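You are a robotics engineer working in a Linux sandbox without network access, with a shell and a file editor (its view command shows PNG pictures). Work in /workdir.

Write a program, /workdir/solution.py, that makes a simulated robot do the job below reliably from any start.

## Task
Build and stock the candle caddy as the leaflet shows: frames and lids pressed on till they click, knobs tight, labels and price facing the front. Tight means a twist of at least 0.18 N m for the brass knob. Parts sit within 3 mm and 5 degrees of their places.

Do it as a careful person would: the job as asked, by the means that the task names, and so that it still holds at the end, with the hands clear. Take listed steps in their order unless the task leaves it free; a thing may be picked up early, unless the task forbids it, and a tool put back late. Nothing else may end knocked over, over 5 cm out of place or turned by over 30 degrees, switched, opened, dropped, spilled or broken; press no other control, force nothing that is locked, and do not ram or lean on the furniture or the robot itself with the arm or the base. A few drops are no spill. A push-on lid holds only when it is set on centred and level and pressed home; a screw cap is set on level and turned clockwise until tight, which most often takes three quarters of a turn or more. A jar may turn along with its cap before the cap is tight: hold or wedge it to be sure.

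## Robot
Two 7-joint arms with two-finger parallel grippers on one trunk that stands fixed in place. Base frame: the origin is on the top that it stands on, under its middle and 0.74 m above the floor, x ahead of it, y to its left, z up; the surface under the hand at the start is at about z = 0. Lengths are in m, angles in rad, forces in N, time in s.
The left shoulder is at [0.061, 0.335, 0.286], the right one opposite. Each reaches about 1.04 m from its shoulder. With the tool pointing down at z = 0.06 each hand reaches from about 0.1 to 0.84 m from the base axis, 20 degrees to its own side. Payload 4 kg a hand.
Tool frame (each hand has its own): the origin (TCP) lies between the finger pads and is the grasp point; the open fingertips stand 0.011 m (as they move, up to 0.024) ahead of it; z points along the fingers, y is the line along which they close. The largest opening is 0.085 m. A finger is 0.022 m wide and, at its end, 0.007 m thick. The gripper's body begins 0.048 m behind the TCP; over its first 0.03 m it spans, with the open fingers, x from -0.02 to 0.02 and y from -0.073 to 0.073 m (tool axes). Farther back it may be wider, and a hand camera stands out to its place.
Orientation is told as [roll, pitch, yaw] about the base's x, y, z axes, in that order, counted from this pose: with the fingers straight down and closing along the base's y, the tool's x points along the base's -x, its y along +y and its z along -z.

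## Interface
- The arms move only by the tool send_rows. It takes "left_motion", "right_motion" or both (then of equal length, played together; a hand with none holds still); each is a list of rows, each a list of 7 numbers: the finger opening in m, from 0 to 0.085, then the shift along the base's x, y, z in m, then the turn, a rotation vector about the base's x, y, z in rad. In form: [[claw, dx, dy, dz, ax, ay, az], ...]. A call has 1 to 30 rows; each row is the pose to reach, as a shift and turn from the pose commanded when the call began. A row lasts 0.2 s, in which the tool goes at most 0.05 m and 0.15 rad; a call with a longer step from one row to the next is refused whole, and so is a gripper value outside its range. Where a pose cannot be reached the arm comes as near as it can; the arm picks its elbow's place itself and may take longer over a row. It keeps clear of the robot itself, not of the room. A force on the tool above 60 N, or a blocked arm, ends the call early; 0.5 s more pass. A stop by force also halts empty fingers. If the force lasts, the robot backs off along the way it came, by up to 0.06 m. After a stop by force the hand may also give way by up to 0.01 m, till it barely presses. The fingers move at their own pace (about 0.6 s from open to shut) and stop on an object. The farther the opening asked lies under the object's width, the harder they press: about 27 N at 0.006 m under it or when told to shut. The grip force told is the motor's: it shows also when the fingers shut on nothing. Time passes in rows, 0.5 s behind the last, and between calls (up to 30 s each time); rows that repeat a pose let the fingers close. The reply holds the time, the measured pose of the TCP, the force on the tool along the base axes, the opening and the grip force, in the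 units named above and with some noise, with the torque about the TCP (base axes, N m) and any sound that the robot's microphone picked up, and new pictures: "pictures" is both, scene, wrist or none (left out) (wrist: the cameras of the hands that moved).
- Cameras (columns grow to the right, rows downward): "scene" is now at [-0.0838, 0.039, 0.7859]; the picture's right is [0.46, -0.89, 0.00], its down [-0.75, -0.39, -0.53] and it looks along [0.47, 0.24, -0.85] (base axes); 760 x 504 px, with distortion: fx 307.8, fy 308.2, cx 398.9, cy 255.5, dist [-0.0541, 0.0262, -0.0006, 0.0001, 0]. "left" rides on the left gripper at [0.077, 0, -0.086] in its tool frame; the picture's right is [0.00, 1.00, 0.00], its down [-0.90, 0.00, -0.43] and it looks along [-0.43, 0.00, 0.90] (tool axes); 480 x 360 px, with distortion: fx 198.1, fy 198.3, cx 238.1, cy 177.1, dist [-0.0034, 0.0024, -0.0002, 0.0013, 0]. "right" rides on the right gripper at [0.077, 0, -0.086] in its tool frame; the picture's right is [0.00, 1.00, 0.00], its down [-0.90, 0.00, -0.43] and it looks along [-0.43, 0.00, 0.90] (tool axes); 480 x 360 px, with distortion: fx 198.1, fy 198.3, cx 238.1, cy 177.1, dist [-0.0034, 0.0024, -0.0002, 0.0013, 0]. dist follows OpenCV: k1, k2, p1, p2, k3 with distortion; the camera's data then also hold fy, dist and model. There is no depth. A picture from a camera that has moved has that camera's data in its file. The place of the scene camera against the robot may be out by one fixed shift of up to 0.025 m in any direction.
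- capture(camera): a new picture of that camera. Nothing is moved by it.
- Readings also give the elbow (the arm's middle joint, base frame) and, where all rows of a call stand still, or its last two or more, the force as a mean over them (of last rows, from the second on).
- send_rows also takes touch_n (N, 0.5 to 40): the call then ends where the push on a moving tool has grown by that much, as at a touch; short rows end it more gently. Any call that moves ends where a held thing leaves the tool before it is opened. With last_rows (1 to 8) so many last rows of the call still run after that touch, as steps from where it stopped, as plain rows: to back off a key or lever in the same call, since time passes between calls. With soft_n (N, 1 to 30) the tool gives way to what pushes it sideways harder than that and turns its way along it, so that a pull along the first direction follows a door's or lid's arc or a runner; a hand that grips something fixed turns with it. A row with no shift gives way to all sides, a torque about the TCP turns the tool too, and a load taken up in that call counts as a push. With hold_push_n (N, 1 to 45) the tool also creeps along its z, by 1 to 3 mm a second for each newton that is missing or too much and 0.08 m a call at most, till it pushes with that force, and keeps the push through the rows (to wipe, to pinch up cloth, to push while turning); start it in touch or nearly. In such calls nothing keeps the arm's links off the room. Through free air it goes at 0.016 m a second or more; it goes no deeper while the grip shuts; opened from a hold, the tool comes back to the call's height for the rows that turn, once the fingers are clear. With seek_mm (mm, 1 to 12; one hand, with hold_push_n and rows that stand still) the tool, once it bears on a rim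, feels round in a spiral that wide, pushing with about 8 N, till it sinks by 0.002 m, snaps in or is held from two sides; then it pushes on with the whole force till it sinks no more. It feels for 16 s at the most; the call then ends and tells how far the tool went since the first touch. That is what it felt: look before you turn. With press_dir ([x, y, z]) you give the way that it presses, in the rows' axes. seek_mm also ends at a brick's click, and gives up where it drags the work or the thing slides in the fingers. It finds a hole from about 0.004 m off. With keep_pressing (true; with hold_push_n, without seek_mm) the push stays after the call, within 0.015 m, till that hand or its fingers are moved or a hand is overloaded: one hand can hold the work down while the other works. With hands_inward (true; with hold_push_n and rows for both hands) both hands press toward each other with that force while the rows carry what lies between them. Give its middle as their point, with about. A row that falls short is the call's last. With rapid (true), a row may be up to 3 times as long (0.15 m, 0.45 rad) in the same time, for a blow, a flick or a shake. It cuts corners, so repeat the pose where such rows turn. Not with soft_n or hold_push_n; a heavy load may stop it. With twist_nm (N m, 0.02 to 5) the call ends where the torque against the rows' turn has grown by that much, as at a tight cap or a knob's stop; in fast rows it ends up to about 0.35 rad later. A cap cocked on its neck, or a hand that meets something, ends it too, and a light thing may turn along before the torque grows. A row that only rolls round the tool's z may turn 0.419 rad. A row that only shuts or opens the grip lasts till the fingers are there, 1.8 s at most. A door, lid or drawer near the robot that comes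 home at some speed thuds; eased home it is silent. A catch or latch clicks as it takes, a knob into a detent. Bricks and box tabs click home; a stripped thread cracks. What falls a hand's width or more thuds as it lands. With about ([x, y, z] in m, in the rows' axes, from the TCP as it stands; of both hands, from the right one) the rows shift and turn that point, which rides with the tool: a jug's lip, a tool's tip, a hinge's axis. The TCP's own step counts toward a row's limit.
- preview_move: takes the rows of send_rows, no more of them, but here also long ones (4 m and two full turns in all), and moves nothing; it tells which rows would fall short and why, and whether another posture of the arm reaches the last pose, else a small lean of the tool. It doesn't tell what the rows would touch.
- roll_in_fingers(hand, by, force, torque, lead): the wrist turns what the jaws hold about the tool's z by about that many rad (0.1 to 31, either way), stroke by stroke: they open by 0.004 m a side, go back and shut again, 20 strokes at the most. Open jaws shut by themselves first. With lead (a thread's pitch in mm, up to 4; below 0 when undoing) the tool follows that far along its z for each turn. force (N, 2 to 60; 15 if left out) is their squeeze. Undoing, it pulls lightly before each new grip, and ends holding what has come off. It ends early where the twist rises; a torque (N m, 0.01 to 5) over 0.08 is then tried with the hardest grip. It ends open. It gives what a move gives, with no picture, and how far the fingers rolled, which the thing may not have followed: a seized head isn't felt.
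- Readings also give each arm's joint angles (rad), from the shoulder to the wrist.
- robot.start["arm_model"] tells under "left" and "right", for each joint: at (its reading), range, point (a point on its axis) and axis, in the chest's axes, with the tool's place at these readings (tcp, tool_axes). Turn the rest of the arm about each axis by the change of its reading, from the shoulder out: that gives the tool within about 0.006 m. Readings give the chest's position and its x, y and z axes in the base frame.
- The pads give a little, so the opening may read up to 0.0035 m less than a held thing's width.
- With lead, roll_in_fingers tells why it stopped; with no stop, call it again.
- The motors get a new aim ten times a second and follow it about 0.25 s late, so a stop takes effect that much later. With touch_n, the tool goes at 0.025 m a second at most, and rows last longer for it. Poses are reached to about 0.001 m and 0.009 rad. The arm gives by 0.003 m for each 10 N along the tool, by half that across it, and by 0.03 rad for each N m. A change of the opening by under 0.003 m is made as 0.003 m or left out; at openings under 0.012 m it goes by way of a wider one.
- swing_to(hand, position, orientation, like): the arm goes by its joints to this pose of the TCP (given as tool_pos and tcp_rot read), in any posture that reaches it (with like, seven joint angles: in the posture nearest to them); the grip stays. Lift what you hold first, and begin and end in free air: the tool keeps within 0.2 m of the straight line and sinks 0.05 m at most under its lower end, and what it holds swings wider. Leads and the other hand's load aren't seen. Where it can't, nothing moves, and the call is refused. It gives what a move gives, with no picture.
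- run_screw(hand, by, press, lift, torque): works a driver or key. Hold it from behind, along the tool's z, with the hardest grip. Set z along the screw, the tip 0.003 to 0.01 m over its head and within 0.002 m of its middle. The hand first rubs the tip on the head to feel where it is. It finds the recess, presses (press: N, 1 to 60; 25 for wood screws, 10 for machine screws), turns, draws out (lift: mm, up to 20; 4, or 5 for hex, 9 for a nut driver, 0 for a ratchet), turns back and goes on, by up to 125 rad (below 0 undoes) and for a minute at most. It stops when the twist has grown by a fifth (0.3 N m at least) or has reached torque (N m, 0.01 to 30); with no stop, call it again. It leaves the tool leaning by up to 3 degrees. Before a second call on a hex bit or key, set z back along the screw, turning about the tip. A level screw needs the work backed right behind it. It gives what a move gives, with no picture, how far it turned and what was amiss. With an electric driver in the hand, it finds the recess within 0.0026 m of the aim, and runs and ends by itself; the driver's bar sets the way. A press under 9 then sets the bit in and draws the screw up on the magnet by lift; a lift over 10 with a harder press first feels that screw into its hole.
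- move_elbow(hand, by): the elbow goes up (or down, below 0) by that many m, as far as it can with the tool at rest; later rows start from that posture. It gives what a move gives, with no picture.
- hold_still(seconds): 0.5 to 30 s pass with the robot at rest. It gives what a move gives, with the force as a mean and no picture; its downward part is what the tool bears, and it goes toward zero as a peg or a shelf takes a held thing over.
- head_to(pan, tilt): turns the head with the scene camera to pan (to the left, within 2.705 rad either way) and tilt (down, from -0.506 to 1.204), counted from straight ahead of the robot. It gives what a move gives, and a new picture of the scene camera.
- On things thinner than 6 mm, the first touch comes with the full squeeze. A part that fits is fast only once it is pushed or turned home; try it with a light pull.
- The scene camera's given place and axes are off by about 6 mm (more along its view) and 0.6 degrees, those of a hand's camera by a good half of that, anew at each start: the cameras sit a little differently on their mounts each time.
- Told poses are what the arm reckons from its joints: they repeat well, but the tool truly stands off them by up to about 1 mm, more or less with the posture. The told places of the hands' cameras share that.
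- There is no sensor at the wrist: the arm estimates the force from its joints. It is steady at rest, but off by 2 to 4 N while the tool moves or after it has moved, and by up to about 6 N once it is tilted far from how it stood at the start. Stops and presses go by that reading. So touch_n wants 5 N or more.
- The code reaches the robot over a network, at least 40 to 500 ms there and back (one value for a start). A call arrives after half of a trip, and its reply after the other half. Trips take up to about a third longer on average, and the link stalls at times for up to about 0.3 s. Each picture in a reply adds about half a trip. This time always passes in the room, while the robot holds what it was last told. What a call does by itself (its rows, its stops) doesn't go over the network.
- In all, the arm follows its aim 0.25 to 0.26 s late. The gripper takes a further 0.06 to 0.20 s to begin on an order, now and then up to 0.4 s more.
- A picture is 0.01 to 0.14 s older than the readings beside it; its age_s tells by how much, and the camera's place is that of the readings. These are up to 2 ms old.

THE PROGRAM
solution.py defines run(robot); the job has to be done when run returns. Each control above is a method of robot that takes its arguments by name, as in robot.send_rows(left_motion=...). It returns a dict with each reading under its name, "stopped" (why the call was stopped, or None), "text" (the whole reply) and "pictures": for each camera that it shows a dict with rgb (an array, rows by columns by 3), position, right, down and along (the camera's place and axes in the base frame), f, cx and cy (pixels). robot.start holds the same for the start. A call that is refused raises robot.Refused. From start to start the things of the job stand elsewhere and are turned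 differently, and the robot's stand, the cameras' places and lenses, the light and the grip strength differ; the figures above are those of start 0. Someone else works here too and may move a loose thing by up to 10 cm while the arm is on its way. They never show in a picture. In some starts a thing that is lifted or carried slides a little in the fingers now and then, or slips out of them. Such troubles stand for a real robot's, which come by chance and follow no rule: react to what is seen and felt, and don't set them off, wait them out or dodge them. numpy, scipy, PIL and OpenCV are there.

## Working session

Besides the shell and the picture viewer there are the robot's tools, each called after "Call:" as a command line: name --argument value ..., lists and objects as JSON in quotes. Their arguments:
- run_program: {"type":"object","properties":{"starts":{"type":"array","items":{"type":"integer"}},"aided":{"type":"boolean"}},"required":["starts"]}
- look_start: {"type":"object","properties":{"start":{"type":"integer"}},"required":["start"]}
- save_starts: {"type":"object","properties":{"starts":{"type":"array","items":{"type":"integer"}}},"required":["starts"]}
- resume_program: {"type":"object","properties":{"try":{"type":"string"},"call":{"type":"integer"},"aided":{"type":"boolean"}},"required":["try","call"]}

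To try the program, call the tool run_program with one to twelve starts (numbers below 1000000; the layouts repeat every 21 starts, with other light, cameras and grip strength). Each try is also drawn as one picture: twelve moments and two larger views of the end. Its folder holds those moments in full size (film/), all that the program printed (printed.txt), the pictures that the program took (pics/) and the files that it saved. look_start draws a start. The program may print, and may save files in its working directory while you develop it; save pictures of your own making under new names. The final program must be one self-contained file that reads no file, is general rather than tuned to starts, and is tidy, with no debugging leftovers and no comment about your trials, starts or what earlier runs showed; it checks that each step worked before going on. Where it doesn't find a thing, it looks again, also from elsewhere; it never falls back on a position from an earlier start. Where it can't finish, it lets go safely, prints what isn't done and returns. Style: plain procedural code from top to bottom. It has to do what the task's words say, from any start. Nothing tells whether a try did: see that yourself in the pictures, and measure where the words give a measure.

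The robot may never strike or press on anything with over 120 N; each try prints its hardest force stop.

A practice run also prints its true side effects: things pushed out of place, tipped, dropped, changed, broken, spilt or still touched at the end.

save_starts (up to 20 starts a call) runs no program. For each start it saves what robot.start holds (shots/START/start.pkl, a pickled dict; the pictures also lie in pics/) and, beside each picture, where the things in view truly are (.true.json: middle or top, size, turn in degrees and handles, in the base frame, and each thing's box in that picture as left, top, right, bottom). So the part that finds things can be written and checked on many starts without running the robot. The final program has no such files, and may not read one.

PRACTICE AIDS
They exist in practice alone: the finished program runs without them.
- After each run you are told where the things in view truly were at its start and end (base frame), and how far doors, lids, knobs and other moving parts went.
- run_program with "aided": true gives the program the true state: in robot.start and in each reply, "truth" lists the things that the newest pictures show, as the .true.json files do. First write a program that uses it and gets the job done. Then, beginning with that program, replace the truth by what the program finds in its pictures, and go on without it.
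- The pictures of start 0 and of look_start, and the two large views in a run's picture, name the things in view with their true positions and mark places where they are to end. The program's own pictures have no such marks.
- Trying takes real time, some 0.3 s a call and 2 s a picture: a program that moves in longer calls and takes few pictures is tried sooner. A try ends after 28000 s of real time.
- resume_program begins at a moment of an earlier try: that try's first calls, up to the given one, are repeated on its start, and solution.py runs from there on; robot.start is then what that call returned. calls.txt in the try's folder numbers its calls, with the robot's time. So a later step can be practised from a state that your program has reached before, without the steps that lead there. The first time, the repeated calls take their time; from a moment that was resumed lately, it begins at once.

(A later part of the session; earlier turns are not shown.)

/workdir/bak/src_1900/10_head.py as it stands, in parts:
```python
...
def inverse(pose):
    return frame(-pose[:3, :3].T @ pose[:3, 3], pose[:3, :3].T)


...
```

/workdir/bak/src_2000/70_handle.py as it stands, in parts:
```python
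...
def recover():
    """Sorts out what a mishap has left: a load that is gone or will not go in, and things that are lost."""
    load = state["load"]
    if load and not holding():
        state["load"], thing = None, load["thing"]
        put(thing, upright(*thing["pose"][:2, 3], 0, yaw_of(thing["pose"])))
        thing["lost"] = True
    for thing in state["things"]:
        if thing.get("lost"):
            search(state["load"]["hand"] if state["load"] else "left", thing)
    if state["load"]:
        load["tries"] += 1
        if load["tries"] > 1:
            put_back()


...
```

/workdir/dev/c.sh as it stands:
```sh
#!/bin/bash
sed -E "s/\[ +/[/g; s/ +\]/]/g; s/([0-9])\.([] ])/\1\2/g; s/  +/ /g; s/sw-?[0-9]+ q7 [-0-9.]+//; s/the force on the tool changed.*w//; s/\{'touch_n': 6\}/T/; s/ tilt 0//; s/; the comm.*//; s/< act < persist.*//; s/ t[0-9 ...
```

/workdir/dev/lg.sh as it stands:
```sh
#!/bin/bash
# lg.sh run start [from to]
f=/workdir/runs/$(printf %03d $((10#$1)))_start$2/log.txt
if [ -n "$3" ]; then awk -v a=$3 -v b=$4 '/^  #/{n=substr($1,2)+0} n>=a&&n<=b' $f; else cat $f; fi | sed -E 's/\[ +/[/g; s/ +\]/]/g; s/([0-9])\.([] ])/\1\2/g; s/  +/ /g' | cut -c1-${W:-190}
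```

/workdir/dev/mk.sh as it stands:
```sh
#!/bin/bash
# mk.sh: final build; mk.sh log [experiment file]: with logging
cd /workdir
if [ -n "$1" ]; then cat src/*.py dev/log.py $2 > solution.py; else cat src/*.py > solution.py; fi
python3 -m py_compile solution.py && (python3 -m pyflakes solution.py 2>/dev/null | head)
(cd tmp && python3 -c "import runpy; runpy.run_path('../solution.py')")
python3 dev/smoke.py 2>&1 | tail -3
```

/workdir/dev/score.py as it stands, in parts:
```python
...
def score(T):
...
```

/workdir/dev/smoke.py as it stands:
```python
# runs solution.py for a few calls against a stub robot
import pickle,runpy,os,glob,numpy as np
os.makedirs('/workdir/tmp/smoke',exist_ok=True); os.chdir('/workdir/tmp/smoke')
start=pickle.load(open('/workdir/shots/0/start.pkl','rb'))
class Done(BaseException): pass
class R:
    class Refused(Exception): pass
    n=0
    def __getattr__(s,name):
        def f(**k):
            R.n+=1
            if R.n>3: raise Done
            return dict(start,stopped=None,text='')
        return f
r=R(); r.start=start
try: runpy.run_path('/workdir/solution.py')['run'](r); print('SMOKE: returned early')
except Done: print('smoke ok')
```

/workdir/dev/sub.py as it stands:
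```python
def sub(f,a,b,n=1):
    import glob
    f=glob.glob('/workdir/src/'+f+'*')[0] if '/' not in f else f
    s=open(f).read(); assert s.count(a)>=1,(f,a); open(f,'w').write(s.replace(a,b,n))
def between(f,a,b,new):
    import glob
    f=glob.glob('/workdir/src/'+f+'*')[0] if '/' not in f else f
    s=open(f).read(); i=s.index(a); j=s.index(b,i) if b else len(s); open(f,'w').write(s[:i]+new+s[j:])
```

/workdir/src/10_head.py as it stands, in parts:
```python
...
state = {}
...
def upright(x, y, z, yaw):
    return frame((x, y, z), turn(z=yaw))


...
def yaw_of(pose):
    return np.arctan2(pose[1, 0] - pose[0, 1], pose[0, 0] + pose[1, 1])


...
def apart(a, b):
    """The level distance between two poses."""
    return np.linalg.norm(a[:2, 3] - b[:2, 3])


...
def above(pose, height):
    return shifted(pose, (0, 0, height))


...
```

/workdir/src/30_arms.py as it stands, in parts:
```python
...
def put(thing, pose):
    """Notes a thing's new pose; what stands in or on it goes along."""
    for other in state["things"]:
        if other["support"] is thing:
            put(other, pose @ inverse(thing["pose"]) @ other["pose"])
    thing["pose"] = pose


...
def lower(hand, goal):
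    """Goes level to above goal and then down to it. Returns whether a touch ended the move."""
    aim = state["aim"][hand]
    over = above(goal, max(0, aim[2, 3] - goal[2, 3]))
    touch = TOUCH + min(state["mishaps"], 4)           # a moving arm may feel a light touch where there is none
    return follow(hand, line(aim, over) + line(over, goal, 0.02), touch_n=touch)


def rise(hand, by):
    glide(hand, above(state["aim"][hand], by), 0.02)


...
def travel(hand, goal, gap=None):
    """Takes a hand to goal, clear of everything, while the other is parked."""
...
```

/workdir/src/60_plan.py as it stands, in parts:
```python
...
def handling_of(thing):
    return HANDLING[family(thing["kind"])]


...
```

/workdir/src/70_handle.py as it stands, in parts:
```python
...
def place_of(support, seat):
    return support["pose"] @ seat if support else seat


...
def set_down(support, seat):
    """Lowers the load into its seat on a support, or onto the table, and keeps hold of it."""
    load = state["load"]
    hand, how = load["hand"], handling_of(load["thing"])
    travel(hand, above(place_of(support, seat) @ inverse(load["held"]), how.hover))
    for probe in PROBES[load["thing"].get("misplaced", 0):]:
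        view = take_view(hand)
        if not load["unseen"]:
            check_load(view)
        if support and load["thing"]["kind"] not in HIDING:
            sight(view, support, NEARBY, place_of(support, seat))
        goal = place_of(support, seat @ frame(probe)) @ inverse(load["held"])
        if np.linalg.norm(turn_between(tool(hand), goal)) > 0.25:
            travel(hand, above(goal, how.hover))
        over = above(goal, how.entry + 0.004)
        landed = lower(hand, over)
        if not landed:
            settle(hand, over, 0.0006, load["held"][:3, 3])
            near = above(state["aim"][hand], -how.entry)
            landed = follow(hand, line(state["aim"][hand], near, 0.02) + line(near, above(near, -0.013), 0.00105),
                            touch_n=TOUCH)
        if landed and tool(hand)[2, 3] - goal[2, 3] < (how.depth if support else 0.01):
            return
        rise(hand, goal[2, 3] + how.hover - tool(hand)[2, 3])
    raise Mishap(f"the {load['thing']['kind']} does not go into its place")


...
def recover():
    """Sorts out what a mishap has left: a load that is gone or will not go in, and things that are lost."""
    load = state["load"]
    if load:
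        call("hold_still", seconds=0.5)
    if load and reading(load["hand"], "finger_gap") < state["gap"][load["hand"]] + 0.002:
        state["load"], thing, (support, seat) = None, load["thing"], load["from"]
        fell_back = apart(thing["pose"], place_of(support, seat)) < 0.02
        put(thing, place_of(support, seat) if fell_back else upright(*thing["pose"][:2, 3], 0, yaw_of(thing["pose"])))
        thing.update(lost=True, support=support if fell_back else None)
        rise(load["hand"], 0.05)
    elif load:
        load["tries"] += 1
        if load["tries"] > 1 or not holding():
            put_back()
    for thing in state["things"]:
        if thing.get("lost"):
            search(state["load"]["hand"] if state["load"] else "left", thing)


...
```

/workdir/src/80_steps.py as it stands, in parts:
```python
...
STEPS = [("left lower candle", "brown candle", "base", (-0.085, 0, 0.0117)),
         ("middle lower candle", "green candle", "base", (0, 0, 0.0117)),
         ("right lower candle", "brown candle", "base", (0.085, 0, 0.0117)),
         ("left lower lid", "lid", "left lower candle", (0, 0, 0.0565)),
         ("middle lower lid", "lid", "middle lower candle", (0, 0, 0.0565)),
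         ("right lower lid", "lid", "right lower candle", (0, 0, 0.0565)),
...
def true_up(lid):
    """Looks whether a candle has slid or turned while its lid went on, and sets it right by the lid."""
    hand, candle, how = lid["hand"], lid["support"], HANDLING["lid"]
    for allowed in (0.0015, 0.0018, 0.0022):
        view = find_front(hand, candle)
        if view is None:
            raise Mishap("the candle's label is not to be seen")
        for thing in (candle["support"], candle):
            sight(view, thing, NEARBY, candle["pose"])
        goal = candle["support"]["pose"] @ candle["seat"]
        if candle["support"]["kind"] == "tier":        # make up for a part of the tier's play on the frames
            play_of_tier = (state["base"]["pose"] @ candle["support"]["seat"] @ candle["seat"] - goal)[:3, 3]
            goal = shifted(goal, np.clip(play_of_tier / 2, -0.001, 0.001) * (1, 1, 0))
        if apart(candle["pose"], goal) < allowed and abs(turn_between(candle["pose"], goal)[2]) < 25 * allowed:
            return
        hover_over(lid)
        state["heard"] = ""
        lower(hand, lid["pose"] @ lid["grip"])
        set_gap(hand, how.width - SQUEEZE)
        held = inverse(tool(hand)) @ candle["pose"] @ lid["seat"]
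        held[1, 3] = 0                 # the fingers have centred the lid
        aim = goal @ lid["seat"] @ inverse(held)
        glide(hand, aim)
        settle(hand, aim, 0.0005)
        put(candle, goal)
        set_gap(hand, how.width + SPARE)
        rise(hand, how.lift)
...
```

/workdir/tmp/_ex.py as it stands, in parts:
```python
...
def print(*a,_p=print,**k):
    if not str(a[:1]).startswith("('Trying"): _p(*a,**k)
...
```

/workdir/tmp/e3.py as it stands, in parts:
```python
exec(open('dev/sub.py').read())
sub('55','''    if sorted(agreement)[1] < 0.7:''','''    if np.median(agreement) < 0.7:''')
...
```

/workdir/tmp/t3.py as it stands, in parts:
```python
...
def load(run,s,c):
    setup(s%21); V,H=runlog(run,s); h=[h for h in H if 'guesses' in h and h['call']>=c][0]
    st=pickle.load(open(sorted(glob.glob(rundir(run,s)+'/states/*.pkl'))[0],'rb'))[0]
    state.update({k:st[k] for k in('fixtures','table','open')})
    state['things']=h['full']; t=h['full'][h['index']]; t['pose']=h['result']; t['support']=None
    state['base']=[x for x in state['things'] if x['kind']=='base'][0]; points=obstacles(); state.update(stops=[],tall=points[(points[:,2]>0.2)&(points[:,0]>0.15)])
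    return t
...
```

```bash
cd /workdir && cat dev/score.py; dev/lg.sh 049 148 | grep -v " plan " | dev/c.sh | grep -E "fit@|front@|==|true_up" | grep -E "==|tier|candle|true" | sed -n '/install tier/,/install bar/p' | cut -c1-130
```

```text
import pickle,sys,glob,numpy as np
def score(T):
    by=lambda n:[t for t in T if n in t['name']]
    b=by('base')[0]; yaw=np.radians(b['yaw']); F=by('frame')
    ex=np.array([np.cos(yaw),np.sin(yaw)])
    if len(F)==2:
        d=np.array(F[0]['centre'][:2])-F[1]['centre'][:2]; d/=np.linalg.norm(d); ex=d*np.sign(d@ex)
    ey=np.array([-ex[1],ex[0]]); o=np.array(b['centre'][:2])+0.007*ey
    if len(F)==2: o=(o+np.array(F[0]['centre'][:2])+F[1]['centre'][:2])/3
    y0=np.degrees(np.arctan2(ex[1],ex[0]))
    G={'brown':[(-85,0,43),(85,0,43),(50,0,162)],'green':[(0,0,43),(-50,0,162)],'tier':[(0,0,142)],'bar':[(0,0,242)],'sign':[(0,-57.6,25)],'knob':[(-145,0,262),(145,0,262)],'frame':[(-145,0,137),(145,0,137)]}
    out=[]
    for n,gs in G.items():
        for t in by(n):
            c=np.array(t['centre']); l=1000*np.array([(c[:2]-o)@ex,(c[:2]-o)@ey,c[2]])
            e=min((l-g for g in gs),key=np.linalg.norm); dy=(t['yaw']-y0+180)%360-180
            if n in('tier','bar','frame'): dy=(dy+90)%180-90
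            if n=='knob': dy=0
            out.append((n,e,dy,t.get('tilt',0)))
    return out
if __name__=='__main__':
  for d in sorted(glob.glob(f'runs/{sys.argv[1]}_*')):
    V,_=pickle.load(open(d+'/views.pkl','rb')); T=max((v['truth'] for v in V[-3:][::-1]),key=len)
    try: S=score(T)
    except Exception as e: print(d,'?',e); continue
    print(d[5:],len(S),' '.join(f"{n[:2]}({e[0]:.1f},{e[1]:.1f},{e[2]:.0f}|{dy:.0f},{t})" for n,e,dy,t in S if np.linalg.norm(e)>1.4 or abs(dy)>1.6 or t))
== install tier call 292 real 413 cpu 31
 fit@298 tier q1.00 n203 x1 moved [3.3 -2.8 0] [-0 0 -21] at [480.7 245.2 0] ERR 1.7 0.2 0.0 yaw -0.2
 fit@302 tier q0.91 n512 x5 moved [0.3 0.9 0] [0 -0 1] at [481.6 244.8 0] ERR 0.6 0.8 0.0 yaw -0.1
 fit@306 tier HELD q0.92 n502 x11 moved [-0.1 -0.1 -0.4] [4 -3 0] at [314.1 219.1 288.7] ERR 1.1 0.1 0.7 yaw -0.4
 fit@315 tier q1.00 n113 x1 moved [0.2 0.5 0.9] [-2 -2 1] at [314.5 219.3 128.6] ERR 0.5 0.3 0.6 yaw -0.4
== install green candle call 315 real 443 cpu 33
 fit@318 green candle q0.86 n69 x21 moved [7.9 -4.3 0] [0 -0 -0] at [219.9 519.7 0] ERR 0.9 -0.3 0.0 yaw -104.0
 fit@321 green candle q0.90 n70 x21 moved [0 -0.4 0] [-0 -0 -0] at [219.9 519.3 0] ERR 0.9 -0.7 0.0 yaw -104.0
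 fit@324 green candle q0.97 n76 x1 moved [0.2 -0.1 -0] [-0 -0 0] at [219.9 519.5 0] ERR 0.9 -0.5 0.0 yaw -0.0
 fit@327 green candle q1.00 n123 x1 moved [-0 0.1 -0] [-0 0 -0] at [219.8 519.5 0] ERR 0.8 -0.5 0.0 yaw -0.1
 fit@331 green candle q0.98 n132 x1 moved [0.5 -0 0] [0 0 -0] at [219.7 520 0] ERR 0.7 -0.0 0.0 yaw -0.1
 fit@336 green candle HELD q0.91 n121 x7 moved [-0.9 0.3 -0.4] [-5 -4 0] at [330.6 266.4 170.9] ERR 0.6 0.4 0.9 yaw 0.5
 fit@336 tier q0.88 n184 x5 moved [0.8 0.5 0] [-0 0 1] at [314.8 218.3 127.7] ERR 0.8 -0.7 -0.3 yaw -0.3
 fit@345 green candle q0.97 n111 x1 moved [-0 0.7 0] [0 -0 -0] at [329.6 266.1 130.7] ERR 0.6 -0.9 -0.3 yaw 0.7
== install brown candle call 345 real 494 cpu 39
 fit@349 brown candle q1.00 n76 x1 moved [-0.1 -0.1 -0] [-0 -0 0] at [293.2 683 0] ERR 0.2 -0.0 0.0 yaw -28.0
 fit@352 brown candle q0.83 n93 x21 moved [0.1 -0.1 -0] [0 -0 0] at [293.4 683 -0] ERR 0.4 -0.0 -0.0 yaw 0.1
 fit@356 brown candle q0.97 n117 x1 moved [-0.1 0.2 0] [0 0 0] at [293.2 683.1 0] ERR 0.2 0.1 0.0 yaw 0.1
 fit@361 brown candle HELD q0.79 n97 x7 moved [-1.1 -0.3 -0.5] [2 -4 -0] at [301.7 170.7 170] ERR 0.7 -0.3 1.0 yaw -0.1
 fit@361 tier q0.96 n173 x1 moved [-0.2 -0.2 0] [-0 -0 0] at [314.6 218.5 127.7] ERR 0.6 -0.5 -0.3 yaw -0.3
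 fit@367 brown candle q0.98 n100 x1 moved [0.1 1.6 0] [0 -0 0] at [302.1 170 130.7] ERR 1.1 0.0 -0.3 yaw -0.3
== install lid call 367 real 532 cpu 42
 fit@380 green candle q1.00 n44 x1 moved [-0.3 -0.3 0] [-0 0 -0] at [329.3 266.7 130.7] ERR 0.3 -0.3 -0.3 yaw 0.8
 - true_up
 fit@393 green candle q1.00 n89 x1 moved [-0.3 -0.7 0] [0 0 0] at [328.7 267.2 130.7] ERR 0.7 0.2 -0.3 yaw 0.8
 fit@393 tier q0.98 n234 x1 moved [0.4 0.4 0] [-0 -0 -0] at [314.9 218.1 127.7] ERR 0.9 -0.9 -0.3 yaw -0.3
 fit@393 green candle q1.00 n86 x1 moved [-0.3 -0.4 0] [0 -0 0] at [328.6 267.1 130.7] ERR 0.6 0.1 -0.3 yaw 0.2
== install lid call 393 real 568 cpu 43
 fit@407 brown candle q1.00 n55 x1 moved [-0.3 -0.4 0] [0 -0 0] at [302.2 170 130.7] ERR 1.2 -0.0 -0.3 yaw -0.9
 - true_up
 fit@420 brown candle q0.98 n85 x1 moved [0 -0.7 0] [0 -0 0] at [301.5 170.1 130.7] ERR 0.5 0.1 -0.3 yaw -0.9
 fit@420 tier q0.96 n185 x1 moved [-0.3 -0 0] [-0 0 -0] at [315 218.4 127.7] ERR 1.0 -0.6 -0.3 yaw -0.3
 fit@420 brown candle q0.99 n89 x1 moved [0.3 0 0] [0 -0 0] at [301.5 170.1 130.7] ERR 0.5 0.1 -0.3 yaw 0.7
== install bar call 420 real 604 cpu 44
```

```bash
cd /workdir && cat > tmp/sc2.py <<'E'
import sys,glob,pickle,numpy as np
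sys.path.insert(0,'dev'); from score import score
R={}
for d in sorted(glob.glob('runs/%s_*'%sys.argv[1])):
    V,_=pickle.load(open(d+'/views.pkl','rb')); T=max((v['truth'] for v in V[-3:][::-1]),key=len)
    try: S=score(T)
    except: continue
    if max(np.linalg.norm(e) for n,e,dy,t in S)>10: continue
    tier=[e for n,e,dy,t in S if n=='tier'][0]
    C=[t for t in T if 'candle' in t['name'] and 'lid' not in t['name']]
    order=[t for n in('brown','green') for t in T if n in t['name']]
    for (n,e,dy,_),t in zip(S,order+[None]*20):
        if t is not None:
            up=t['centre'][2]>0.1
            R.setdefault('upper/base' if up else 'lower',[]).append([*e[:2],dy])
            if up: R.setdefault('upper/tier',[]).append([*(e-tier)[:2],dy])
        else: R.setdefault(n,[]).append([*e[:2],dy])
for k,v in R.items():
    v=np.array(v); r=np.hypot(v[:,0],v[:,1]); print(f'{k:11s}',len(v),'mean',v.mean(0).round(2),'sd',v.std(0).round(2),'top',np.sort(r)[::-1][:6].round(1),'yaw',np.abs(v[:,2]).max().round(1))
E
python3 tmp/sc2.py '04[459]'
```

```text
lower       102 mean [-0.13 -0.07  0.15] sd [0.66 0.76 0.64] top [2.5 2.3 2.  2.  2.  1.7] yaw 2.1
upper/base  68 mean [0.2  0.17 0.  ] sd [0.91 1.04 0.77] top [3.4 2.6 2.5 2.2 2.2 2.2] yaw 2.1
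upper/tier  68 mean [0.21 0.13 0.  ] sd [0.74 0.85 0.77] top [2.3 2.1 2.  1.9 1.9 1.8] yaw 2.1
tier        34 mean [-0.01  0.03 -0.06] sd [0.88 0.73 0.38] top [2.2 1.9 1.7 1.6 1.6 1.5] yaw 0.8
bar         34 mean [-0.11  0.13  0.  ] sd [0.67 0.85 0.36] top [1.7 1.7 1.5 1.4 1.4 1.3] yaw 0.8
sign        34 mean [-0.06  0.02 -0.09] sd [0.81 0.6  0.43] top [2.2 2.2 1.7 1.4 1.3 1.2] yaw 0.8
knob        68 mean [-0.    0.02  0.  ] sd [0.25 0.09 0.  ] top [0.8 0.7 0.6 0.6 0.6 0.5] yaw 0.0
frame       68 mean [-0.    0.02 -0.13] sd [0.24 0.09 0.41] top [0.8 0.7 0.6 0.5 0.5 0.5] yaw 0.9
```

```bash
cd /workdir && dev/lg.sh 049 143 | grep -v " plan " | dev/c.sh | grep -B42 "does not stand true" | grep -v "^ #.* l 21\|find_front" | cut -c1-125; echo; dev/lg.sh 049 143 | grep -v " plan " | dev/c.sh | grep -B8 -A3 "knob is not where" | cut -c1-125; echo;  dev/lg.sh 049 139 | grep -v " plan " | dev/c.sh | sed -n '/install bar/,/set_down/p' | cut -c1-125
```

```text
 #186 l 1 p[409.7 152.9 94.3] F[0 -1 -0] gap47.9  J0.6,0.2
 #187 l 1 p[409.8 152.1 94.2] F[-0 -1 -1] gap47.9  J0.6,0.2
 #188 l 1 p[409.9 152 94.2] F[-0 -2 0] gap64.4  J0.6,0.2
 #189 l 4 p[410.1 152.3 164.6] F[-1 0 -1] gap64.4  J0.6,0.2
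 - press_on
 #190 l 1 p[409.9 152.3 163.9] F[-1 1 -2] gap0.0  J0.6,0.2
 #191 l 4 T p[409.6 152 113.5] F[-0 -0 0] gap0.0  J0.6,0.2
 #192 l 3 p[409.5 152.1 163.8] F[-1 0 -0] gap0.0  J0.6,0.2
 #193 l 3 p[426.8 152.8 156.2] F[-2 -0 1] gap0.0  J0.5,0.1
 fit@195 brown candle q0.90 n79 x21 moved [0.1 0 0] [0 -0 0] at [409.6 152.8 11.7] ERR -0.4 -0.2 -0.3 yaw -4.8
 front@195 True turned 4.7 off camera -9 ERR -0.4 -0.2 -0.3 yaw -0.1
 fit@195 base q0.97 n349 x1 moved [-0.2 -0.2 -0] [-0 0 -0] at [403.6 237.3 -0] ERR 0.6 -0.2 -0.0 yaw 0.2
 fit@195 brown candle q1.00 n88 x1 moved [0.2 0.1 0] [0 0 -0] at [409.6 152.7 11.7] ERR -0.4 -0.3 -0.3 yaw -0.1
 #196 l 3 p[409.7 151 163.5] F[-0 -0 -1] gap64.4  J0.6,0.2
 #197 l 5 T p[409.3 151.3 94] F[0 1 0] gap64.4  J0.6,0.2
 #198 l 1 p[409.4 151.3 94.4] F[-1 0 0] gap47.6  J0.6,0.2 HEARD pop
 #199 l 1 p[409.8 151.4 95.3] F[-2 0 3] gap47.6  J0.6,0.2
 #200 l 1 p[409.8 151.5 95.2] F[-2 -2 4] gap47.6  J0.6,0.2
 #201 l 1 p[409.8 151.6 95.2] F[-1 -1 4] gap47.6  J0.6,0.2
 #202 l 1 p[409.7 151.9 95.2] F[-0 -2 5] gap47.6  J0.6,0.2
 #203 l 1 p[409.5 152 95.2] F[-1 -1 -1] gap65.1  J0.6,0.2
 #204 l 4 p[408.4 153.1 162.6] F[-0 -1 0] gap65.1  J0.6,0.2
 - press_on
 #205 l 1 p[408.4 153.2 161.7] F[-1 -2 0] gap0.0  J0.6,0.2
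 #206 l 4 T p[410.5 152.2 113.6] F[-1 -2 2] gap0.0  J0.6,0.2
 #207 l 10 {'hold_push_n': 24} p[411.2 151.1 108.9] F[-3 1 25] gap0.0  J0.6,0.2 HEARD snap
 #208 l 3 p[410.2 152.8 148.7] F[0 -0 0] gap0.0  J0.6,0.2
 #209 l 3 p[426.9 151.7 157.3] F[-1 -0 -0] gap0.0  J0.5,0.2
 fit@211 brown candle q0.90 n79 x21 moved [0.6 1.3 -0] [0 -0 0] at [408.5 153 11.7] ERR -0.5 -1.0 -0.3 yaw -4.8
 front@211 True turned 4.4 off camera -9 ERR -0.5 -1.0 -0.3 yaw -0.4
 fit@211 base q0.97 n349 x1 moved [-0.1 0.2 -0] [-0 0 0] at [403.4 237.2 -0] ERR 0.4 -0.3 -0.0 yaw 0.2
 fit@211 brown candle q1.00 n85 x1 moved [0 -0.2 0] [0 0 -0] at [408.5 153 11.7] ERR -0.5 -1.0 -0.3 yaw -0.4
 #212 l 3 p[407.8 151 164.5] F[-2 -1 0] gap65.1  J0.6,0.2
 #213 l 5 T p[408.1 151.5 94] F[0 -0 0] gap65.1  J0.6,0.2
 #214 l 1 p[408.3 151.5 94.8] F[1 -0 1] gap47.6  J0.6,0.2
 #215 l 1 p[409.2 151.1 94.7] F[-1 -1 0] gap47.6  J0.6,0.1
 #216 l 1 p[409.9 152.4 94.6] F[0 -1 1] gap47.6  J0.6,0.1
 #217 l 1 p[408.9 151.8 94.5] F[1 -1 1] gap47.6  J0.6,0.1
 #218 l 1 p[409.2 151 94.5] F[1 -1 2] gap64.4  J0.6,0.1
 #219 l 4 p[408.9 151.5 165.1] F[-0 -2 -1] gap64.4  J0.6,0.2
!!! MISHAP ('the candle does not stand true',) call 219 true_up < install 

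 #493 l 12 p[422.3 110.1 329.7] F[0 1 -0] gap38.1  J-0.1,-1.0
 #496 l 20 p[397.6 85.4 329.2] F[-1 0 -0] gap38.1  J0.3,-0.5
 stud@498 q0.90 n47 moved [0.1 -0.4 -0] ERR -0.6 -0.8 -0.0 yaw 0.1
 - make_way
 - fetch
 #499 l 19 p[527.1 492.3 97.7] F[-1 -0 1] gap42.0  J-0.4,-0.1
 fit@501 knob q0.84 n42 x19 moved [5.7 -1.2 0] [0 0 0] at [577.7 514.8 0] ERR 0.7 -1.2 0.0 yaw 0.0
 fit@501 knob NONE q0.00 n0 x19 moved [0 0 0] [0 0 0] at [526.6 492.1 0] ERR -50.4 -23.9 0.0 yaw 0.0
!!! MISHAP ('the knob is not where it was',) call 501 sight < approach < fetch < take_up < bring < install 
 - search
 #502 l 7 p[540.7 521.4 308.1] F[-1 1 2] gap42.0  J-0.5,-0.2
 #503 l 1 p[552.5 553.4 307.9] F[1 0 1] gap42.0  J-0.5,-0.2

== install bar call 455 real 615 cpu 44
 - look_ahead
 #456 l 17 p[304.5 156 322.9] F[-1 1 -1] gap85.2  J0.6,-0.3
 fit@458 base q0.98 n179 x1 moved [0.7 0.3 0] [0 0 -2] at [295.2 212 -0] ERR 0.3 -0.1 -0.0 yaw -0.1
 - make_way
 - fetch
 #459 l 11 p[149.8 162.5 107.4] F[-0 2 -2] gap38.0  J0.9,-0.5
 fit@461 bar q0.97 n236 x1 moved [-0.1 1.1 0] [0 0 -17] at [157.1 219.9 0] ERR 0.1 -3.1 0.0 yaw 0.4
 #462 l 5 T p[151.1 163 27.8] F[-1 1 -1] gap38.0  J1.1,-0.3
 #463 l 1 p[151.1 163 27.8] F[-1 1 -1] gap22.0  J1.1,-0.3
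 fit@465 bar NONE q0.67 n123 x5 moved [0.1 -0.1 -0] [-0 0 2] at [157.1 219.9 -0] ERR -0.9 -3.1 -0.0 yaw 0.5
 #466 l 1 p[151.1 163 27.8] F[-1 1 -1] gap38.4  J1.1,-0.3
 #467 l 5 p[151 163 108.1] F[-0 1 -2] gap38.4  J0.9,-0.5
!!! MISHAP ('the fingers have missed the bar',) call 467 fetch < take_up < bring < install 
 - look_ahead
 #468 l 11 p[305 154.6 322.5] F[-1 1 -2] gap85.2  J0.6,-0.4
 fit@470 base q0.97 n186 x1 moved [-0.1 0.1 0] [0 0 0] at [295.3 212.1 -0] ERR 0.4 -0.0 -0.0 yaw -0.1
 - make_way
 - fetch
 #471 l 11 p[151 163.3 108] F[-1 1 -1] gap38.4  J0.9,-0.5
 fit@473 base q0.80 n169 x21 moved [-0.4 -0 -0] [-0 0 -6] at [295.2 212.4 -0] ERR 0.3 0.4 -0.0 yaw -0.4
 fit@473 bar q0.96 n235 x1 moved [-0.2 0.1 0] [0 0 2] at [157.3 220.2 0] ERR -0.7 -2.8 0.0 yaw 0.5
 #474 l 5 {'touch_n': 7} p[151 163.2 27.6] F[-0 1 -1] gap38.4  J1.1,-0.3
 #475 l 1 p[151 163.2 27.7] F[0 1 -1] gap22.0  J1.1,-0.3
 fit@477 bar NONE q0.63 n113 x5 moved [-0.2 -0.2 -0] [-0 0 -1] at [157.1 220.4 -0] ERR -0.9 -2.6 -0.0 yaw 0.5
 #478 l 1 p[151 163.2 27.7] F[-0 1 -1] gap38.4  J1.1,-0.3
 #479 l 5 p[151.2 162.3 108.7] F[-1 1 -1] gap38.4  J0.9,-0.5
!!! MISHAP ('the fingers have missed the bar',) call 479 fetch < take_up < bring < install 
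 - look_ahead
 #480 l 11 p[305 155 322.5] F[-1 1 -2] gap85.2  J0.6,-0.4
 fit@482 base q0.96 n175 x1 moved [0.3 -0.3 0] [0 0 6] at [295 212.1 -0] ERR 0.1 -0.0 -0.0 yaw -0.1
 - make_way
 - fetch
 #483 l 11 p[150.5 163.1 107.6] F[0 0 -1] gap37.6  J0.9,-0.5
 fit@485 base q0.80 n169 x21 moved [-0.2 0.3 -0] [-0 0 1] at [295.3 212.3 -0] ERR 0.4 0.2 -0.0 yaw -0.0
 fit@485 bar q0.97 n237 x1 moved [-0 -0 0] [0 0 0] at [157.2 220.2 0] ERR -0.8 -2.8 0.0 yaw 0.5
 #486 l 5 {'touch_n': 8} p[150.9 162.9 28.3] F[-0 3 -0] gap37.6  J1.0,-0.4
 #487 l 1 p[151.1 163 28.3] F[-0 3 -0] gap22.0  J1.0,-0.4
 fit@489 bar q0.77 n140 x5 moved [-3.1 -0.4 -0] [0 0 -2] at [157.2 223.3 0] ERR 0.2 0.3 0.0 yaw 0.4
 #490 l 5 p[150.8 162.8 108.6] F[-1 1 -3] gap22.0  J0.9,-0.5
 - set_down
```

```bash
cd /workdir && python3 - <<'E'
exec(open('dev/sub.py').read())
between('70','''        state["load"], thing, (support, seat) = None''','''        rise(load["hand"], 0.05)''','''        state["load"], thing = None, load["thing"]
        on_table = None, upright(*thing["pose"][:2, 3], 0, yaw_of(thing["pose"]))
        support, seat = next(place for place in (load["from"], load.get("to", on_table), on_table)
                             if apart(thing["pose"], place_of(*place)) < 0.02)
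        put(thing, place_of(support, seat))
        thing.update(lost=True, support=support)
''')
sub('70','''    hand, how = load["hand"], handling_of(load["thing"])
    travel(hand, above(place_of(support, seat) @ inverse(load["held"]), how.hover))''','''    hand, how, load["to"] = load["hand"], handling_of(load["thing"]), (support, seat)
    travel(hand, above(place_of(support, seat) @ inverse(load["held"]), how.hover))''')
sub('80','''        lower(hand, lid["pose"] @ lid["grip"])
        set_gap''','''        lower(hand, above(lid["pose"] @ lid["grip"], 0.003))       # fingers that also squeeze the jar pry the lid up
        set_gap''')
sub('80','for allowed in (0.0015, 0.0018, 0.0022):','for allowed in (0.0012, 0.0014, 0.0017, 0.0022):')
sub('80','< 25 * allowed','< 30 * allowed')
E
sed -n '/^def true_up/,/^def roll/p' src/80_steps.py; cat dev/drop.py; sed -n '/^def recover/,/^def persist/p' src/70_handle.py
```

```text
def true_up(lid):
    """Looks whether a candle has slid or turned while its lid went on, and sets it right by the lid."""
    hand, candle, how = lid["hand"], lid["support"], HANDLING["lid"]
    for allowed in (0.0012, 0.0014, 0.0017, 0.0022):
        view = find_front(hand, candle)
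        if view is None:
            raise Mishap("the candle's label is not to be seen")
        for thing in (candle["support"], candle):
            sight(view, thing, NEARBY, candle["pose"])
        goal = candle["support"]["pose"] @ candle["seat"]
        if candle["support"]["kind"] == "tier":        # make up for a part of the tier's play on the frames
            play_of_tier = (state["base"]["pose"] @ candle["support"]["seat"] @ candle["seat"] - goal)[:3, 3]
            goal = shifted(goal, np.clip(play_of_tier / 2, -0.001, 0.001) * (1, 1, 0))
        if apart(candle["pose"], goal) < allowed and abs(turn_between(candle["pose"], goal)[2]) < 30 * allowed:
            return
        hover_over(lid)
        state["heard"] = ""
        lower(hand, above(lid["pose"] @ lid["grip"], 0.003))       # fingers that also squeeze the jar pry the lid up
        set_gap(hand, how.width - SQUEEZE)
        held = inverse(tool(hand)) @ candle["pose"] @ lid["seat"]
        held[1, 3] = 0                 # the fingers have centred the lid
        aim = goal @ lid["seat"] @ inverse(held)
        glide(hand, aim)
        settle(hand, aim, 0.0005)
        put(candle, goal)
        set_gap(hand, how.width + SPARE)
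        rise(hand, how.lift)
        if "pop" in state["heard"]:
            press_on(hand, apply(lid["pose"], (0, 0, 0.017)))
    raise Mishap("the candle does not stand true")


def roll(hand, knob, by, torque):

# ---- practice only: lets go of each part once, to try the recoveries
_D={'rng':None,'armed':None}
@_wrapf('follow')
def _fo(inner,hand,poses,gap=None,slack=0.02,**o):
    a=_D['armed']; load=state['load']; callers=[f.name for f in _tb.extract_stack()]
    if a and load and load['thing'] is a[0] and (('fetch' in callers and 'rise' in callers) if a[1]=='lift' else ('set_down' in callers and 'travel' in callers)):
        _D['armed']=None; n=max(1,int(round(a[2]*len(poses))))
        if a[1]=='lift': poses=line(state['aim'][hand],above(state['aim'][hand],a[2]*(poses[-1][2,3]-state['aim'][hand][2,3])),0.02); n=len(poses)
        inner(hand,poses[:n],gap,slack,**o)
        g=state['gap'][hand]; state['load']=None; _L('>>> DROP',load['thing']['kind'],a[1],round(a[2],2),_pp(load['thing']['pose']))
        inner(hand,[state['aim'][hand]],min(OPEN,load['width']+0.006)); call('hold_still',seconds=0.5); inner(hand,[state['aim'][hand]],g); state['load']=load
        if not holding(): raise Mishap(f"the {load['thing']['kind']} has slipped out")
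        _L('>>> still held'); return False
    return inner(hand,poses,gap,slack,**o)
def _experiment(robot):
    begin(robot); rng=np.random.default_rng(int(abs(robot.start['left_tool_pos'][0]*1e4+robot.start['right_tool_pos'][1]*1e5))+SEED)
    done={}; out=[]
    persist(survey)
    done["base"] = state["base"] = next(thing for thing in state["things"] if thing["kind"] == "base")
    for hand in HANDS[::-1]: persist(calibrate, hand, done["base"])
    for name, kind, support, at in STEPS:
        if name not in WANT or support not in done or any(n not in done for n in NEEDS.get(name,())): continue
        try:
            if kind == "tier": persist(make_room)
            part = easiest(kind, done[support]["pose"] @ frame(at), done.values())
            if rng.uniform()<WANT[name]: _D['armed']=(part,*(('lift',rng.uniform(0.3,1)) if rng.uniform()<LIFT else ('carry',rng.uniform(0.05,0.8))))
            persist(install, part, done[support], frame(at)); done[name] = part
        except Exception as m:
            out.append(name); _L('>>> FAILED',name,m)
            for t in state['things']: t['lost']=False
            try: withdraw()
            except Exception: pass
    print('FAILED',out); withdraw()
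def print(*a,_p=print,**k):
    if not str(a[:1]).startswith("('Trying"): _p(*a,**k)
import warnings; warnings.simplefilter('ignore')
NEEDS={'upper tier':('left frame','right frame'),'handle bar':('left frame','right frame'),'left knob':('handle bar',),'right knob':('handle bar',)}
def recover():
    """Sorts out what a mishap has left: a load that is gone or will not go in, and things that are lost."""
    load = state["load"]
    if load:
        call("hold_still", seconds=0.5)
    if load and reading(load["hand"], "finger_gap") < state["gap"][load["hand"]] + 0.002:
        state["load"], thing = None, load["thing"]
        on_table = None, upright(*thing["pose"][:2, 3], 0, yaw_of(thing["pose"]))
        support, seat = next(place for place in (load["from"], load.get("to", on_table), on_table)
                             if apart(thing["pose"], place_of(*place)) < 0.02)
        put(thing, place_of(support, seat))
        thing.update(lost=True, support=support)
        rise(load["hand"], 0.05)
    elif load:
        load["tries"] += 1
        if load["tries"] > 1 or not holding():
            put_back()
    for thing in state["things"]:
        if thing.get("lost"):
            search(state["load"]["hand"] if state["load"] else "left", thing)


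def persist(action, *arguments):
```

```bash
cd /workdir && cat tmp/_d.py; python3 - <<'E'
exec(open('dev/sub.py').read())
sub('dev/drop.py',"else ('set_down' in callers and 'travel' in callers)):","else ('set_down' in callers and ('lower' if a[1]=='seat' else 'travel') in callers)):")
sub('dev/drop.py',"else ('carry',rng.uniform(0.05,0.8))))","else ('seat',rng.uniform(0.3,1)) if rng.uniform()<SEAT else ('carry',rng.uniform(0.05,0.8))))")
E
cat > tmp/_d.py <<'E'
SEED=11; LIFT=0; SEAT=1
WANT={n:{'lid':0.45,'frame':0.25,'tier':0.4,'bar':0.4,'knob':0.35,'sign':0.5}.get(k,0.25) for n,k,_,_ in STEPS}
E
cat dev/drop.py tmp/_d.py > tmp/_ex.py; dev/mk.sh log tmp/_ex.py
```

```text
SEED=2; LIFT=0.7
WANT={s[0]:{'candle':0.55,'lid':0.2,'frame':0.15,'tier':0.5,'bar':0.2,'knob':0.5,'sign':0.3}[family(s[1])] for s in STEPS}
smoke ok
```

Call:
run_program --starts '[151,152,153,154,155,156]' --aided true

```text
start 151: the program ran to its end; ended at 3177 s after 1920 calls; force stops 0; side effects: none; picture: runs/050_start151/film.png
truly, at the start (base frame, m): caddy base middle [0.357, 0.212, 0.018], turned 113.0 degrees; upper tier middle [0.525, 0.303, 0.014], turned 92.0 degrees; wooden handle bar middle [0.199, 0.242, 0.008], turned 86.0 degrees; small brown candle middle [0.404, 0.475, 0.031], turned 31.0 degrees; small green candle middle [0.379, 0.578, 0.031], turned -70.0 degrees; small brown candle middle [0.385, 0.681, 0.031], turned 93.0 degrees; small green candle middle [0.227, 0.533, 0.031], turned 74.0 degrees; small brown candle middle [0.262, 0.636, 0.031], turned 150.0 degrees; chalk price sign middle [0.478, 0.681, 0.023], turned 74.0 degrees; end frame middle [0.241, -0.113, 0.131], turned 87.0 degrees; brass knob middle [0.531, 0.51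, 0.012], turned 87.0 degrees; end frame middle [0.246, -0.023, 0.131], turned 87.0 degrees; brass knob middle [0.48, 0.522, 0.012], turned 82.0 degrees; small candle lid middle [0.526, 0.064, 0.009], turned 91.0 degrees; small candle lid middle [0.48, -0.008, 0.009], turned 105.0 degrees; small candle lid middle [0.481, -0.197, 0.009], turned 104.0 degrees
truly, at the end (base frame, m): caddy base middle [0.356, 0.217, 0.018], turned 112.0 degrees; upper tier middle [0.35, 0.214, 0.142], turned 112.0 degrees; wooden handle bar middle [0.349, 0.215, 0.242], turned 112.0 degrees; small brown candle middle [0.382, 0.136, 0.043], turned 113.0 degrees; small green candle middle [0.349, 0.214, 0.043], turned 112.0 degrees; small brown candle middle [0.329, 0.259, 0.162], turned 113.0 degrees; small green candle middle [0.368, 0.167, 0.162], turned 113.0 degrees; small brown candle middle [0.316, 0.292, 0.043], turned 113.0 degrees; chalk price sign middle [0.403, 0.236, 0.025], turned 113.0 degrees; end frame middle [0.294, 0.348, 0.137], turned 112.0 degrees; brass knob middle [0.294, 0.348, 0.262], turned 54.0 degrees; end frame middle [0.404, 0.08, 0.137], turned 112.0 degrees; brass knob middle [0.404, 0.08, 0.262], turned -5.0 degrees; small candle lid middle [0.316, 0.292, 0.077], turned 114.0 degrees; small candle lid middle [0.368, 0.167, 0.196], turned 128.0 degrees; small candle lid middle [0.481, -0.197, 0.009], turned 104.0 degrees
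FAILED ['left lower lid']

start 152: the program ran to its end; ended at 5605 s after 2844 calls; force stops 0; side effects: none; picture: runs/050_start152/film.png
truly, at the start (base frame, m): caddy base middle [0.389, 0.217, 0.018], turned 100.0 degrees; upper tier middle [0.543, 0.264, 0.014], turned 89.0 degrees; wooden handle bar middle [0.212, 0.377, 0.008], turned 81.0 degrees; small brown candle middle [0.446, 0.468, 0.031], turned 122.0 degrees; small green candle middle [0.424, 0.551, 0.031], turned 35.0 degrees; small brown candle middle [0.458, 0.66, 0.031], turned 179.0 degrees; small green candle middle [0.323, 0.476, 0.031], turned 147.0 degrees; small brown candle middle [0.303, 0.567, 0.031], turned -72.0 degrees; chalk price sign middle [0.563, 0.663, 0.023], turned 64.0 degrees; end frame middle [0.25, -0.143, 0.131], turned 78.0 degrees; brass knob middle [0.574, 0.48, 0.012], turned 71.0 degrees; end frame middle [0.268, -0.055, 0.131], turned 78.0 degrees; brass knob middle [0.58, 0.563, 0.012], turned 98.0 degrees; small candle lid middle [0.532, 0.029, 0.009], turned 85.0 degrees; small candle lid middle [0.572, -0.061, 0.009], turned -93.0 degrees; small candle lid middle [0.445, -0.191, 0.009], turned 85.0 degrees
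truly, at the end (base frame, m): caddy base middle [0.389, 0.221, 0.018], turned 100.0 degrees; upper tier middle [0.382, 0.22, 0.142], turned 100.0 degrees; wooden handle bar middle [0.382, 0.219, 0.242], turned 100.0 degrees; small brown candle middle [0.399, 0.136, 0.043], turned 102.0 degrees; small green candle middle [0.391, 0.172, 0.162], turned 101.0 degrees; small brown candle middle [0.373, 0.271, 0.162], turned 100.0 degrees; small green candle middle [0.383, 0.22, 0.043], turned 101.0 degrees; small brown candle middle [0.368, 0.303, 0.043], turned 101.0 degrees; chalk price sign middle [0.576, 0.658, 0.019], turned 63.0 degrees; end frame middle [0.357, 0.363, 0.137], turned 100.0 degrees; brass knob middle [0.408, 0.077, 0.262], turned 43.0 degrees; end frame middle [0.408, 0.077, 0.137], turned 100.0 degrees; brass knob middle [0.357, 0.363, 0.262], turned 73.0 degrees; small candle lid middle [0.368, 0.303, 0.077], turned 111.0 degrees; small candle lid middle [0.373, 0.271, 0.196], turned -61.0 degrees; small candle lid middle [0.445, -0.191, 0.009], turned 85.0 degrees
FAILED ['left lower lid', 'price sign']

start 153: the program ran to its end; ended at 6245 s after 3652 calls; force stops 0; side effects: none; picture: runs/050_start153/film.png
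truly, at the start (base frame, m): caddy base middle [0.252, 0.19, 0.018], turned 92.0 degrees; upper tier middle [0.41, 0.184, 0.014], turned 84.0 degrees; wooden handle bar middle [0.147, 0.177, 0.008], turned -88.0 degrees; small brown candle middle [0.281, 0.428, 0.031], turned 132.0 degrees; small green candle middle [0.198, 0.389, 0.031], turned -104.0 degrees; small brown candle middle [0.271, 0.645, 0.031], turned 124.0 degrees; small green candle middle [0.204, 0.461, 0.031], turned 78.0 degrees; chalk price sign middle [0.357, 0.632, 0.023], turned 68.0 degrees; end frame middle [0.119, -0.178, 0.131], turned 97.0 degrees; brass knob middle [0.416, 0.433, 0.012], turned 79.0 degrees; end frame middle [0.108, -0.088, 0.131], turned 97.0 degrees; brass knob middle [0.296, 0.536, 0.012], turned 81.0 degrees; small candle lid middle [0.393, -0.048, 0.009], turned 86.0 degrees; small candle lid middle [0.379, -0.121, 0.009], turned 97.0 degrees; small candle lid middle [0.419, -0.204, 0.009], turned -46.0 degrees; small candle lid middle [0.246, -0.081, 0.009], turned 64.0 degrees
truly, at the end (base frame, m): caddy base middle [0.252, 0.189, 0.018], turned 92.0 degrees; upper tier middle [0.245, 0.19, 0.142], turned 92.0 degrees; wooden handle bar middle [0.245, 0.19, 0.242], turned 92.0 degrees; small brown candle middle [0.243, 0.274, 0.043], turned 92.0 degrees; small green candle middle [0.244, 0.189, 0.043], turned 90.0 degrees; small brown candle middle [0.248, 0.104, 0.043], turned 92.0 degrees; small green candle middle [0.245, 0.139, 0.162], turned 91.0 degrees; small brown candle middle [0.243, 0.239, 0.162], turned 92.0 degrees; chalk price sign middle [0.303, 0.192, 0.025], turned 92.0 degrees; end frame middle [0.241, 0.334, 0.137], turned 91.0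 degrees; brass knob middle [0.416, 0.433, 0.012], turned 79.0 degrees; end frame middle [0.25, 0.044, 0.137], turned 91.0 degrees; brass knob middle [0.296, 0.536, 0.012], turned 81.0 degrees; small candle lid middle [0.244, 0.189, 0.077], turned 90.0 degrees; small candle lid middle [0.243, 0.274, 0.077], turned 99.0 degrees; small candle lid middle [0.419, -0.204, 0.009], turned -46.0 degrees
FAILED ['left upper lid', 'right upper lid', 'handle bar']

start 154: the program ran to its end; ended at 1260 s after 668 calls; force stops 0; side effects: none; picture: runs/050_start154/film.png
truly, at the start (base frame, m): caddy base middle [0.37, 0.24, 0.018], turned 94.0 degrees; upper tier middle [0.555, 0.257, 0.014], turned 99.0 degrees; wooden handle bar middle [0.232, 0.228, 0.008], turned 104.0 degrees; small brown candle middle [0.445, 0.456, 0.031], turned -89.0 degrees; small green candle middle [0.458, 0.556, 0.031], turned 45.0 degrees; small brown candle middle [0.318, 0.701, 0.031], turned -44.0 degrees; small green candle middle [0.271, 0.505, 0.031], turned 101.0 degrees; small brown candle middle [0.354, 0.574, 0.031], turned 173.0 degrees; chalk price sign middle [0.557, 0.619, 0.023], turned 59.0 degrees; end frame middle [0.303, -0.16, 0.131], turned 117.0 degrees; brass knob middle [0.596, 0.455, 0.012], turned 111.0 degrees; end frame middle [0.262, -0.08, 0.131], turned 117.0 degrees; brass knob middle [0.544, 0.462, 0.012], turned 69.0 degrees; small candle lid middle [0.491, 0.05, 0.009], turned 94.0 degrees; small candle lid middle [0.568, -0.063, 0.009], turned 49.0 degrees; small candle lid middle [0.543, -0.188, 0.009], turned 95.0 degrees
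truly, at the end (base frame, m): caddy base middle [0.37, 0.24, 0.018], turned 94.0 degrees; upper tier middle [0.364, 0.239, 0.142], turned 94.0 degrees; wooden handle bar middle [0.363, 0.239, 0.242], turned 94.0 degrees; small brown candle middle [0.37, 0.154, 0.043], turned 94.0 degrees; small green candle middle [0.364, 0.239, 0.043], turned 94.0 degrees; small brown candle middle [0.36, 0.289, 0.162], turned 94.0 degrees; small green candle middle [0.366, 0.189, 0.162], turned 94.0 degrees; small brown candle middle [0.357, 0.323, 0.043], turned 94.0 degrees; chalk price sign middle [0.422, 0.242, 0.025], turned 94.0 degrees; end frame middle [0.354, 0.384, 0.137], turned -86.0 degrees; brass knob middle [0.596, 0.455, 0.012], turned 111.0 degrees; end frame middle [0.373, 0.094, 0.137], turned 94.0 degrees; brass knob middle [0.544, 0.462, 0.012], turned 69.0 degrees; small candle lid middle [0.364, 0.239, 0.077], turned 120.0 degrees; small candle lid middle [0.357, 0.323, 0.077], turned 84.0 degrees; small candle lid middle [0.36, 0.289, 0.196], turned 121.0 degrees
FAILED ['handle bar']

start 155: the program ran to its end; ended at 995 s after 647 calls; force stops 0; side effects: none; picture: runs/050_start155/film.png
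truly, at the start (base frame, m): caddy base middle [0.356, 0.227, 0.018], turned 90.0 degrees; upper tier middle [0.551, 0.293, 0.014], turned 88.0 degrees; wooden handle bar middle [0.181, 0.273, 0.008], turned 90.0 degrees; small brown candle middle [0.443, 0.49, 0.031], turned 150.0 degrees; small green candle middle [0.434, 0.573, 0.031], turned 48.0 degrees; small brown candle middle [0.453, 0.664, 0.031], turned 78.0 degrees; small green candle middle [0.232, 0.536, 0.031], turned 94.0 degrees; small brown candle middle [0.333, 0.518, 0.031], turned 169.0 degrees; chalk price sign middle [0.526, 0.695, 0.023], turned 101.0 degrees; end frame middle [0.195, -0.064, 0.131], turned 82.0 degrees; brass knob middle [0.53, 0.482, 0.012], turned 91.0 degrees; end frame middle [0.208, 0.025, 0.131], turned 82.0 degrees; brass knob middle [0.526, 0.561, 0.012], turned -129.0 degrees; small candle lid middle [0.462, 0.13, 0.009], turned 101.0 degrees; small candle lid middle [0.501, 0.056, 0.009], turned 81.0 degrees; small candle lid middle [0.566, -0.065, 0.009], turned 110.0 degrees
truly, at the end (base frame, m): caddy base middle [0.356, 0.227, 0.018], turned 90.0 degrees; upper tier middle [0.349, 0.226, 0.142], turned 91.0 degrees; wooden handle bar middle [0.35, 0.226, 0.242], turned 90.0 degrees; small brown candle middle [0.349, 0.141, 0.043], turned 90.0 degrees; small green candle middle [0.35, 0.226, 0.043], turned 91.0 degrees; small brown candle middle [0.349, 0.276, 0.162], turned 91.0 degrees; small green candle middle [0.348, 0.177, 0.162], turned 90.0 degrees; small brown candle middle [0.348, 0.31, 0.043], turned 90.0 degrees; chalk price sign middle [0.406, 0.227, 0.025], turned 90.0 degrees; end frame middle [0.348, 0.372, 0.137], turned 91.0 degrees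; brass knob middle [0.53, 0.482, 0.012], turned 91.0 degrees; end frame middle [0.35, 0.082, 0.137], turned 90.0 degrees; brass knob middle [0.526, 0.561, 0.012], turned -129.0 degrees; small candle lid middle [0.349, 0.141, 0.077], turned 124.0 degrees; small candle lid middle [0.348, 0.31, 0.077], turned 105.0 degrees; small candle lid middle [0.349, 0.276, 0.196], turned 135.0 degrees
FAILED ['handle bar']

start 156: the program ran to its end; ended at 4590 s after 2388 calls; force stops 0; side effects: none; picture: runs/050_start156/film.png
truly, at the start (base frame, m): caddy base middle [0.356, 0.222, 0.018], turned -100.0 degrees; upper tier middle [0.51, 0.236, 0.014], turned 90.0 degrees; wooden handle bar middle [0.171, 0.199, 0.008], turned 86.0 degrees; small brown candle middle [0.375, 0.44, 0.031], turned 125.0 degrees; small green candle middle [0.392, 0.529, 0.031], turned 52.0 degrees; small brown candle middle [0.405, 0.649, 0.031], turned 67.0 degrees; small green candle middle [0.253, 0.444, 0.031], turned 77.0 degrees; small brown candle middle [0.244, 0.541, 0.031], turned 115.0 degrees; chalk price sign middle [0.501, 0.583, 0.023], turned 120.0 degrees; end frame middle [0.246, -0.194, 0.131], turned 114.0 degrees; brass knob middle [0.535, 0.429, 0.012], turned 96.0 degrees; end frame middle [0.209, -0.111, 0.131], turned 114.0 degrees; brass knob middle [0.486, 0.439, 0.012], turned 67.0 degrees; small candle lid middle [0.51, -0.007, 0.009], turned 98.0 degrees; small candle lid middle [0.525, -0.11, 0.009], turned 102.0 degrees; small candle lid middle [0.427, -0.224, 0.009], turned 83.0 degrees
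truly, at the end (base frame, m): caddy base middle [0.357, 0.221, 0.018], turned -100.0 degrees; upper tier middle [0.364, 0.22, 0.142], turned 80.0 degrees; wooden handle bar middle [0.364, 0.22, 0.242], turned 80.0 degrees; small brown candle middle [0.378, 0.304, 0.043], turned -101.0 degrees; small green candle middle [0.362, 0.22, 0.043], turned -100.0 degrees; small brown candle middle [0.357, 0.171, 0.162], turned -100.0 degrees; small green candle middle [0.373, 0.27, 0.162], turned -101.0 degrees; small brown candle middle [0.349, 0.137, 0.043], turned -99.0 degrees; chalk price sign middle [0.307, 0.23, 0.025], turned -100.0 degrees; end frame middle [0.338, 0.077, 0.137], turned 80.0 degrees; brass knob middle [0.338, 0.077, 0.262], turned 67.0 degrees; end frame middle [0.388, 0.363, 0.137], turned -101.0 degrees; brass knob middle [0.388, 0.363, 0.262], turned 59.0 degrees; small candle lid middle [0.349, 0.137, 0.077], turned 110.0 degrees; small candle lid middle [0.361, 0.171, 0.199], turned 117.0 degrees; small candle lid middle [0.427, -0.224, 0.009], turned 83.0 degrees
FAILED ['middle lower lid', 'right upper lid']
```

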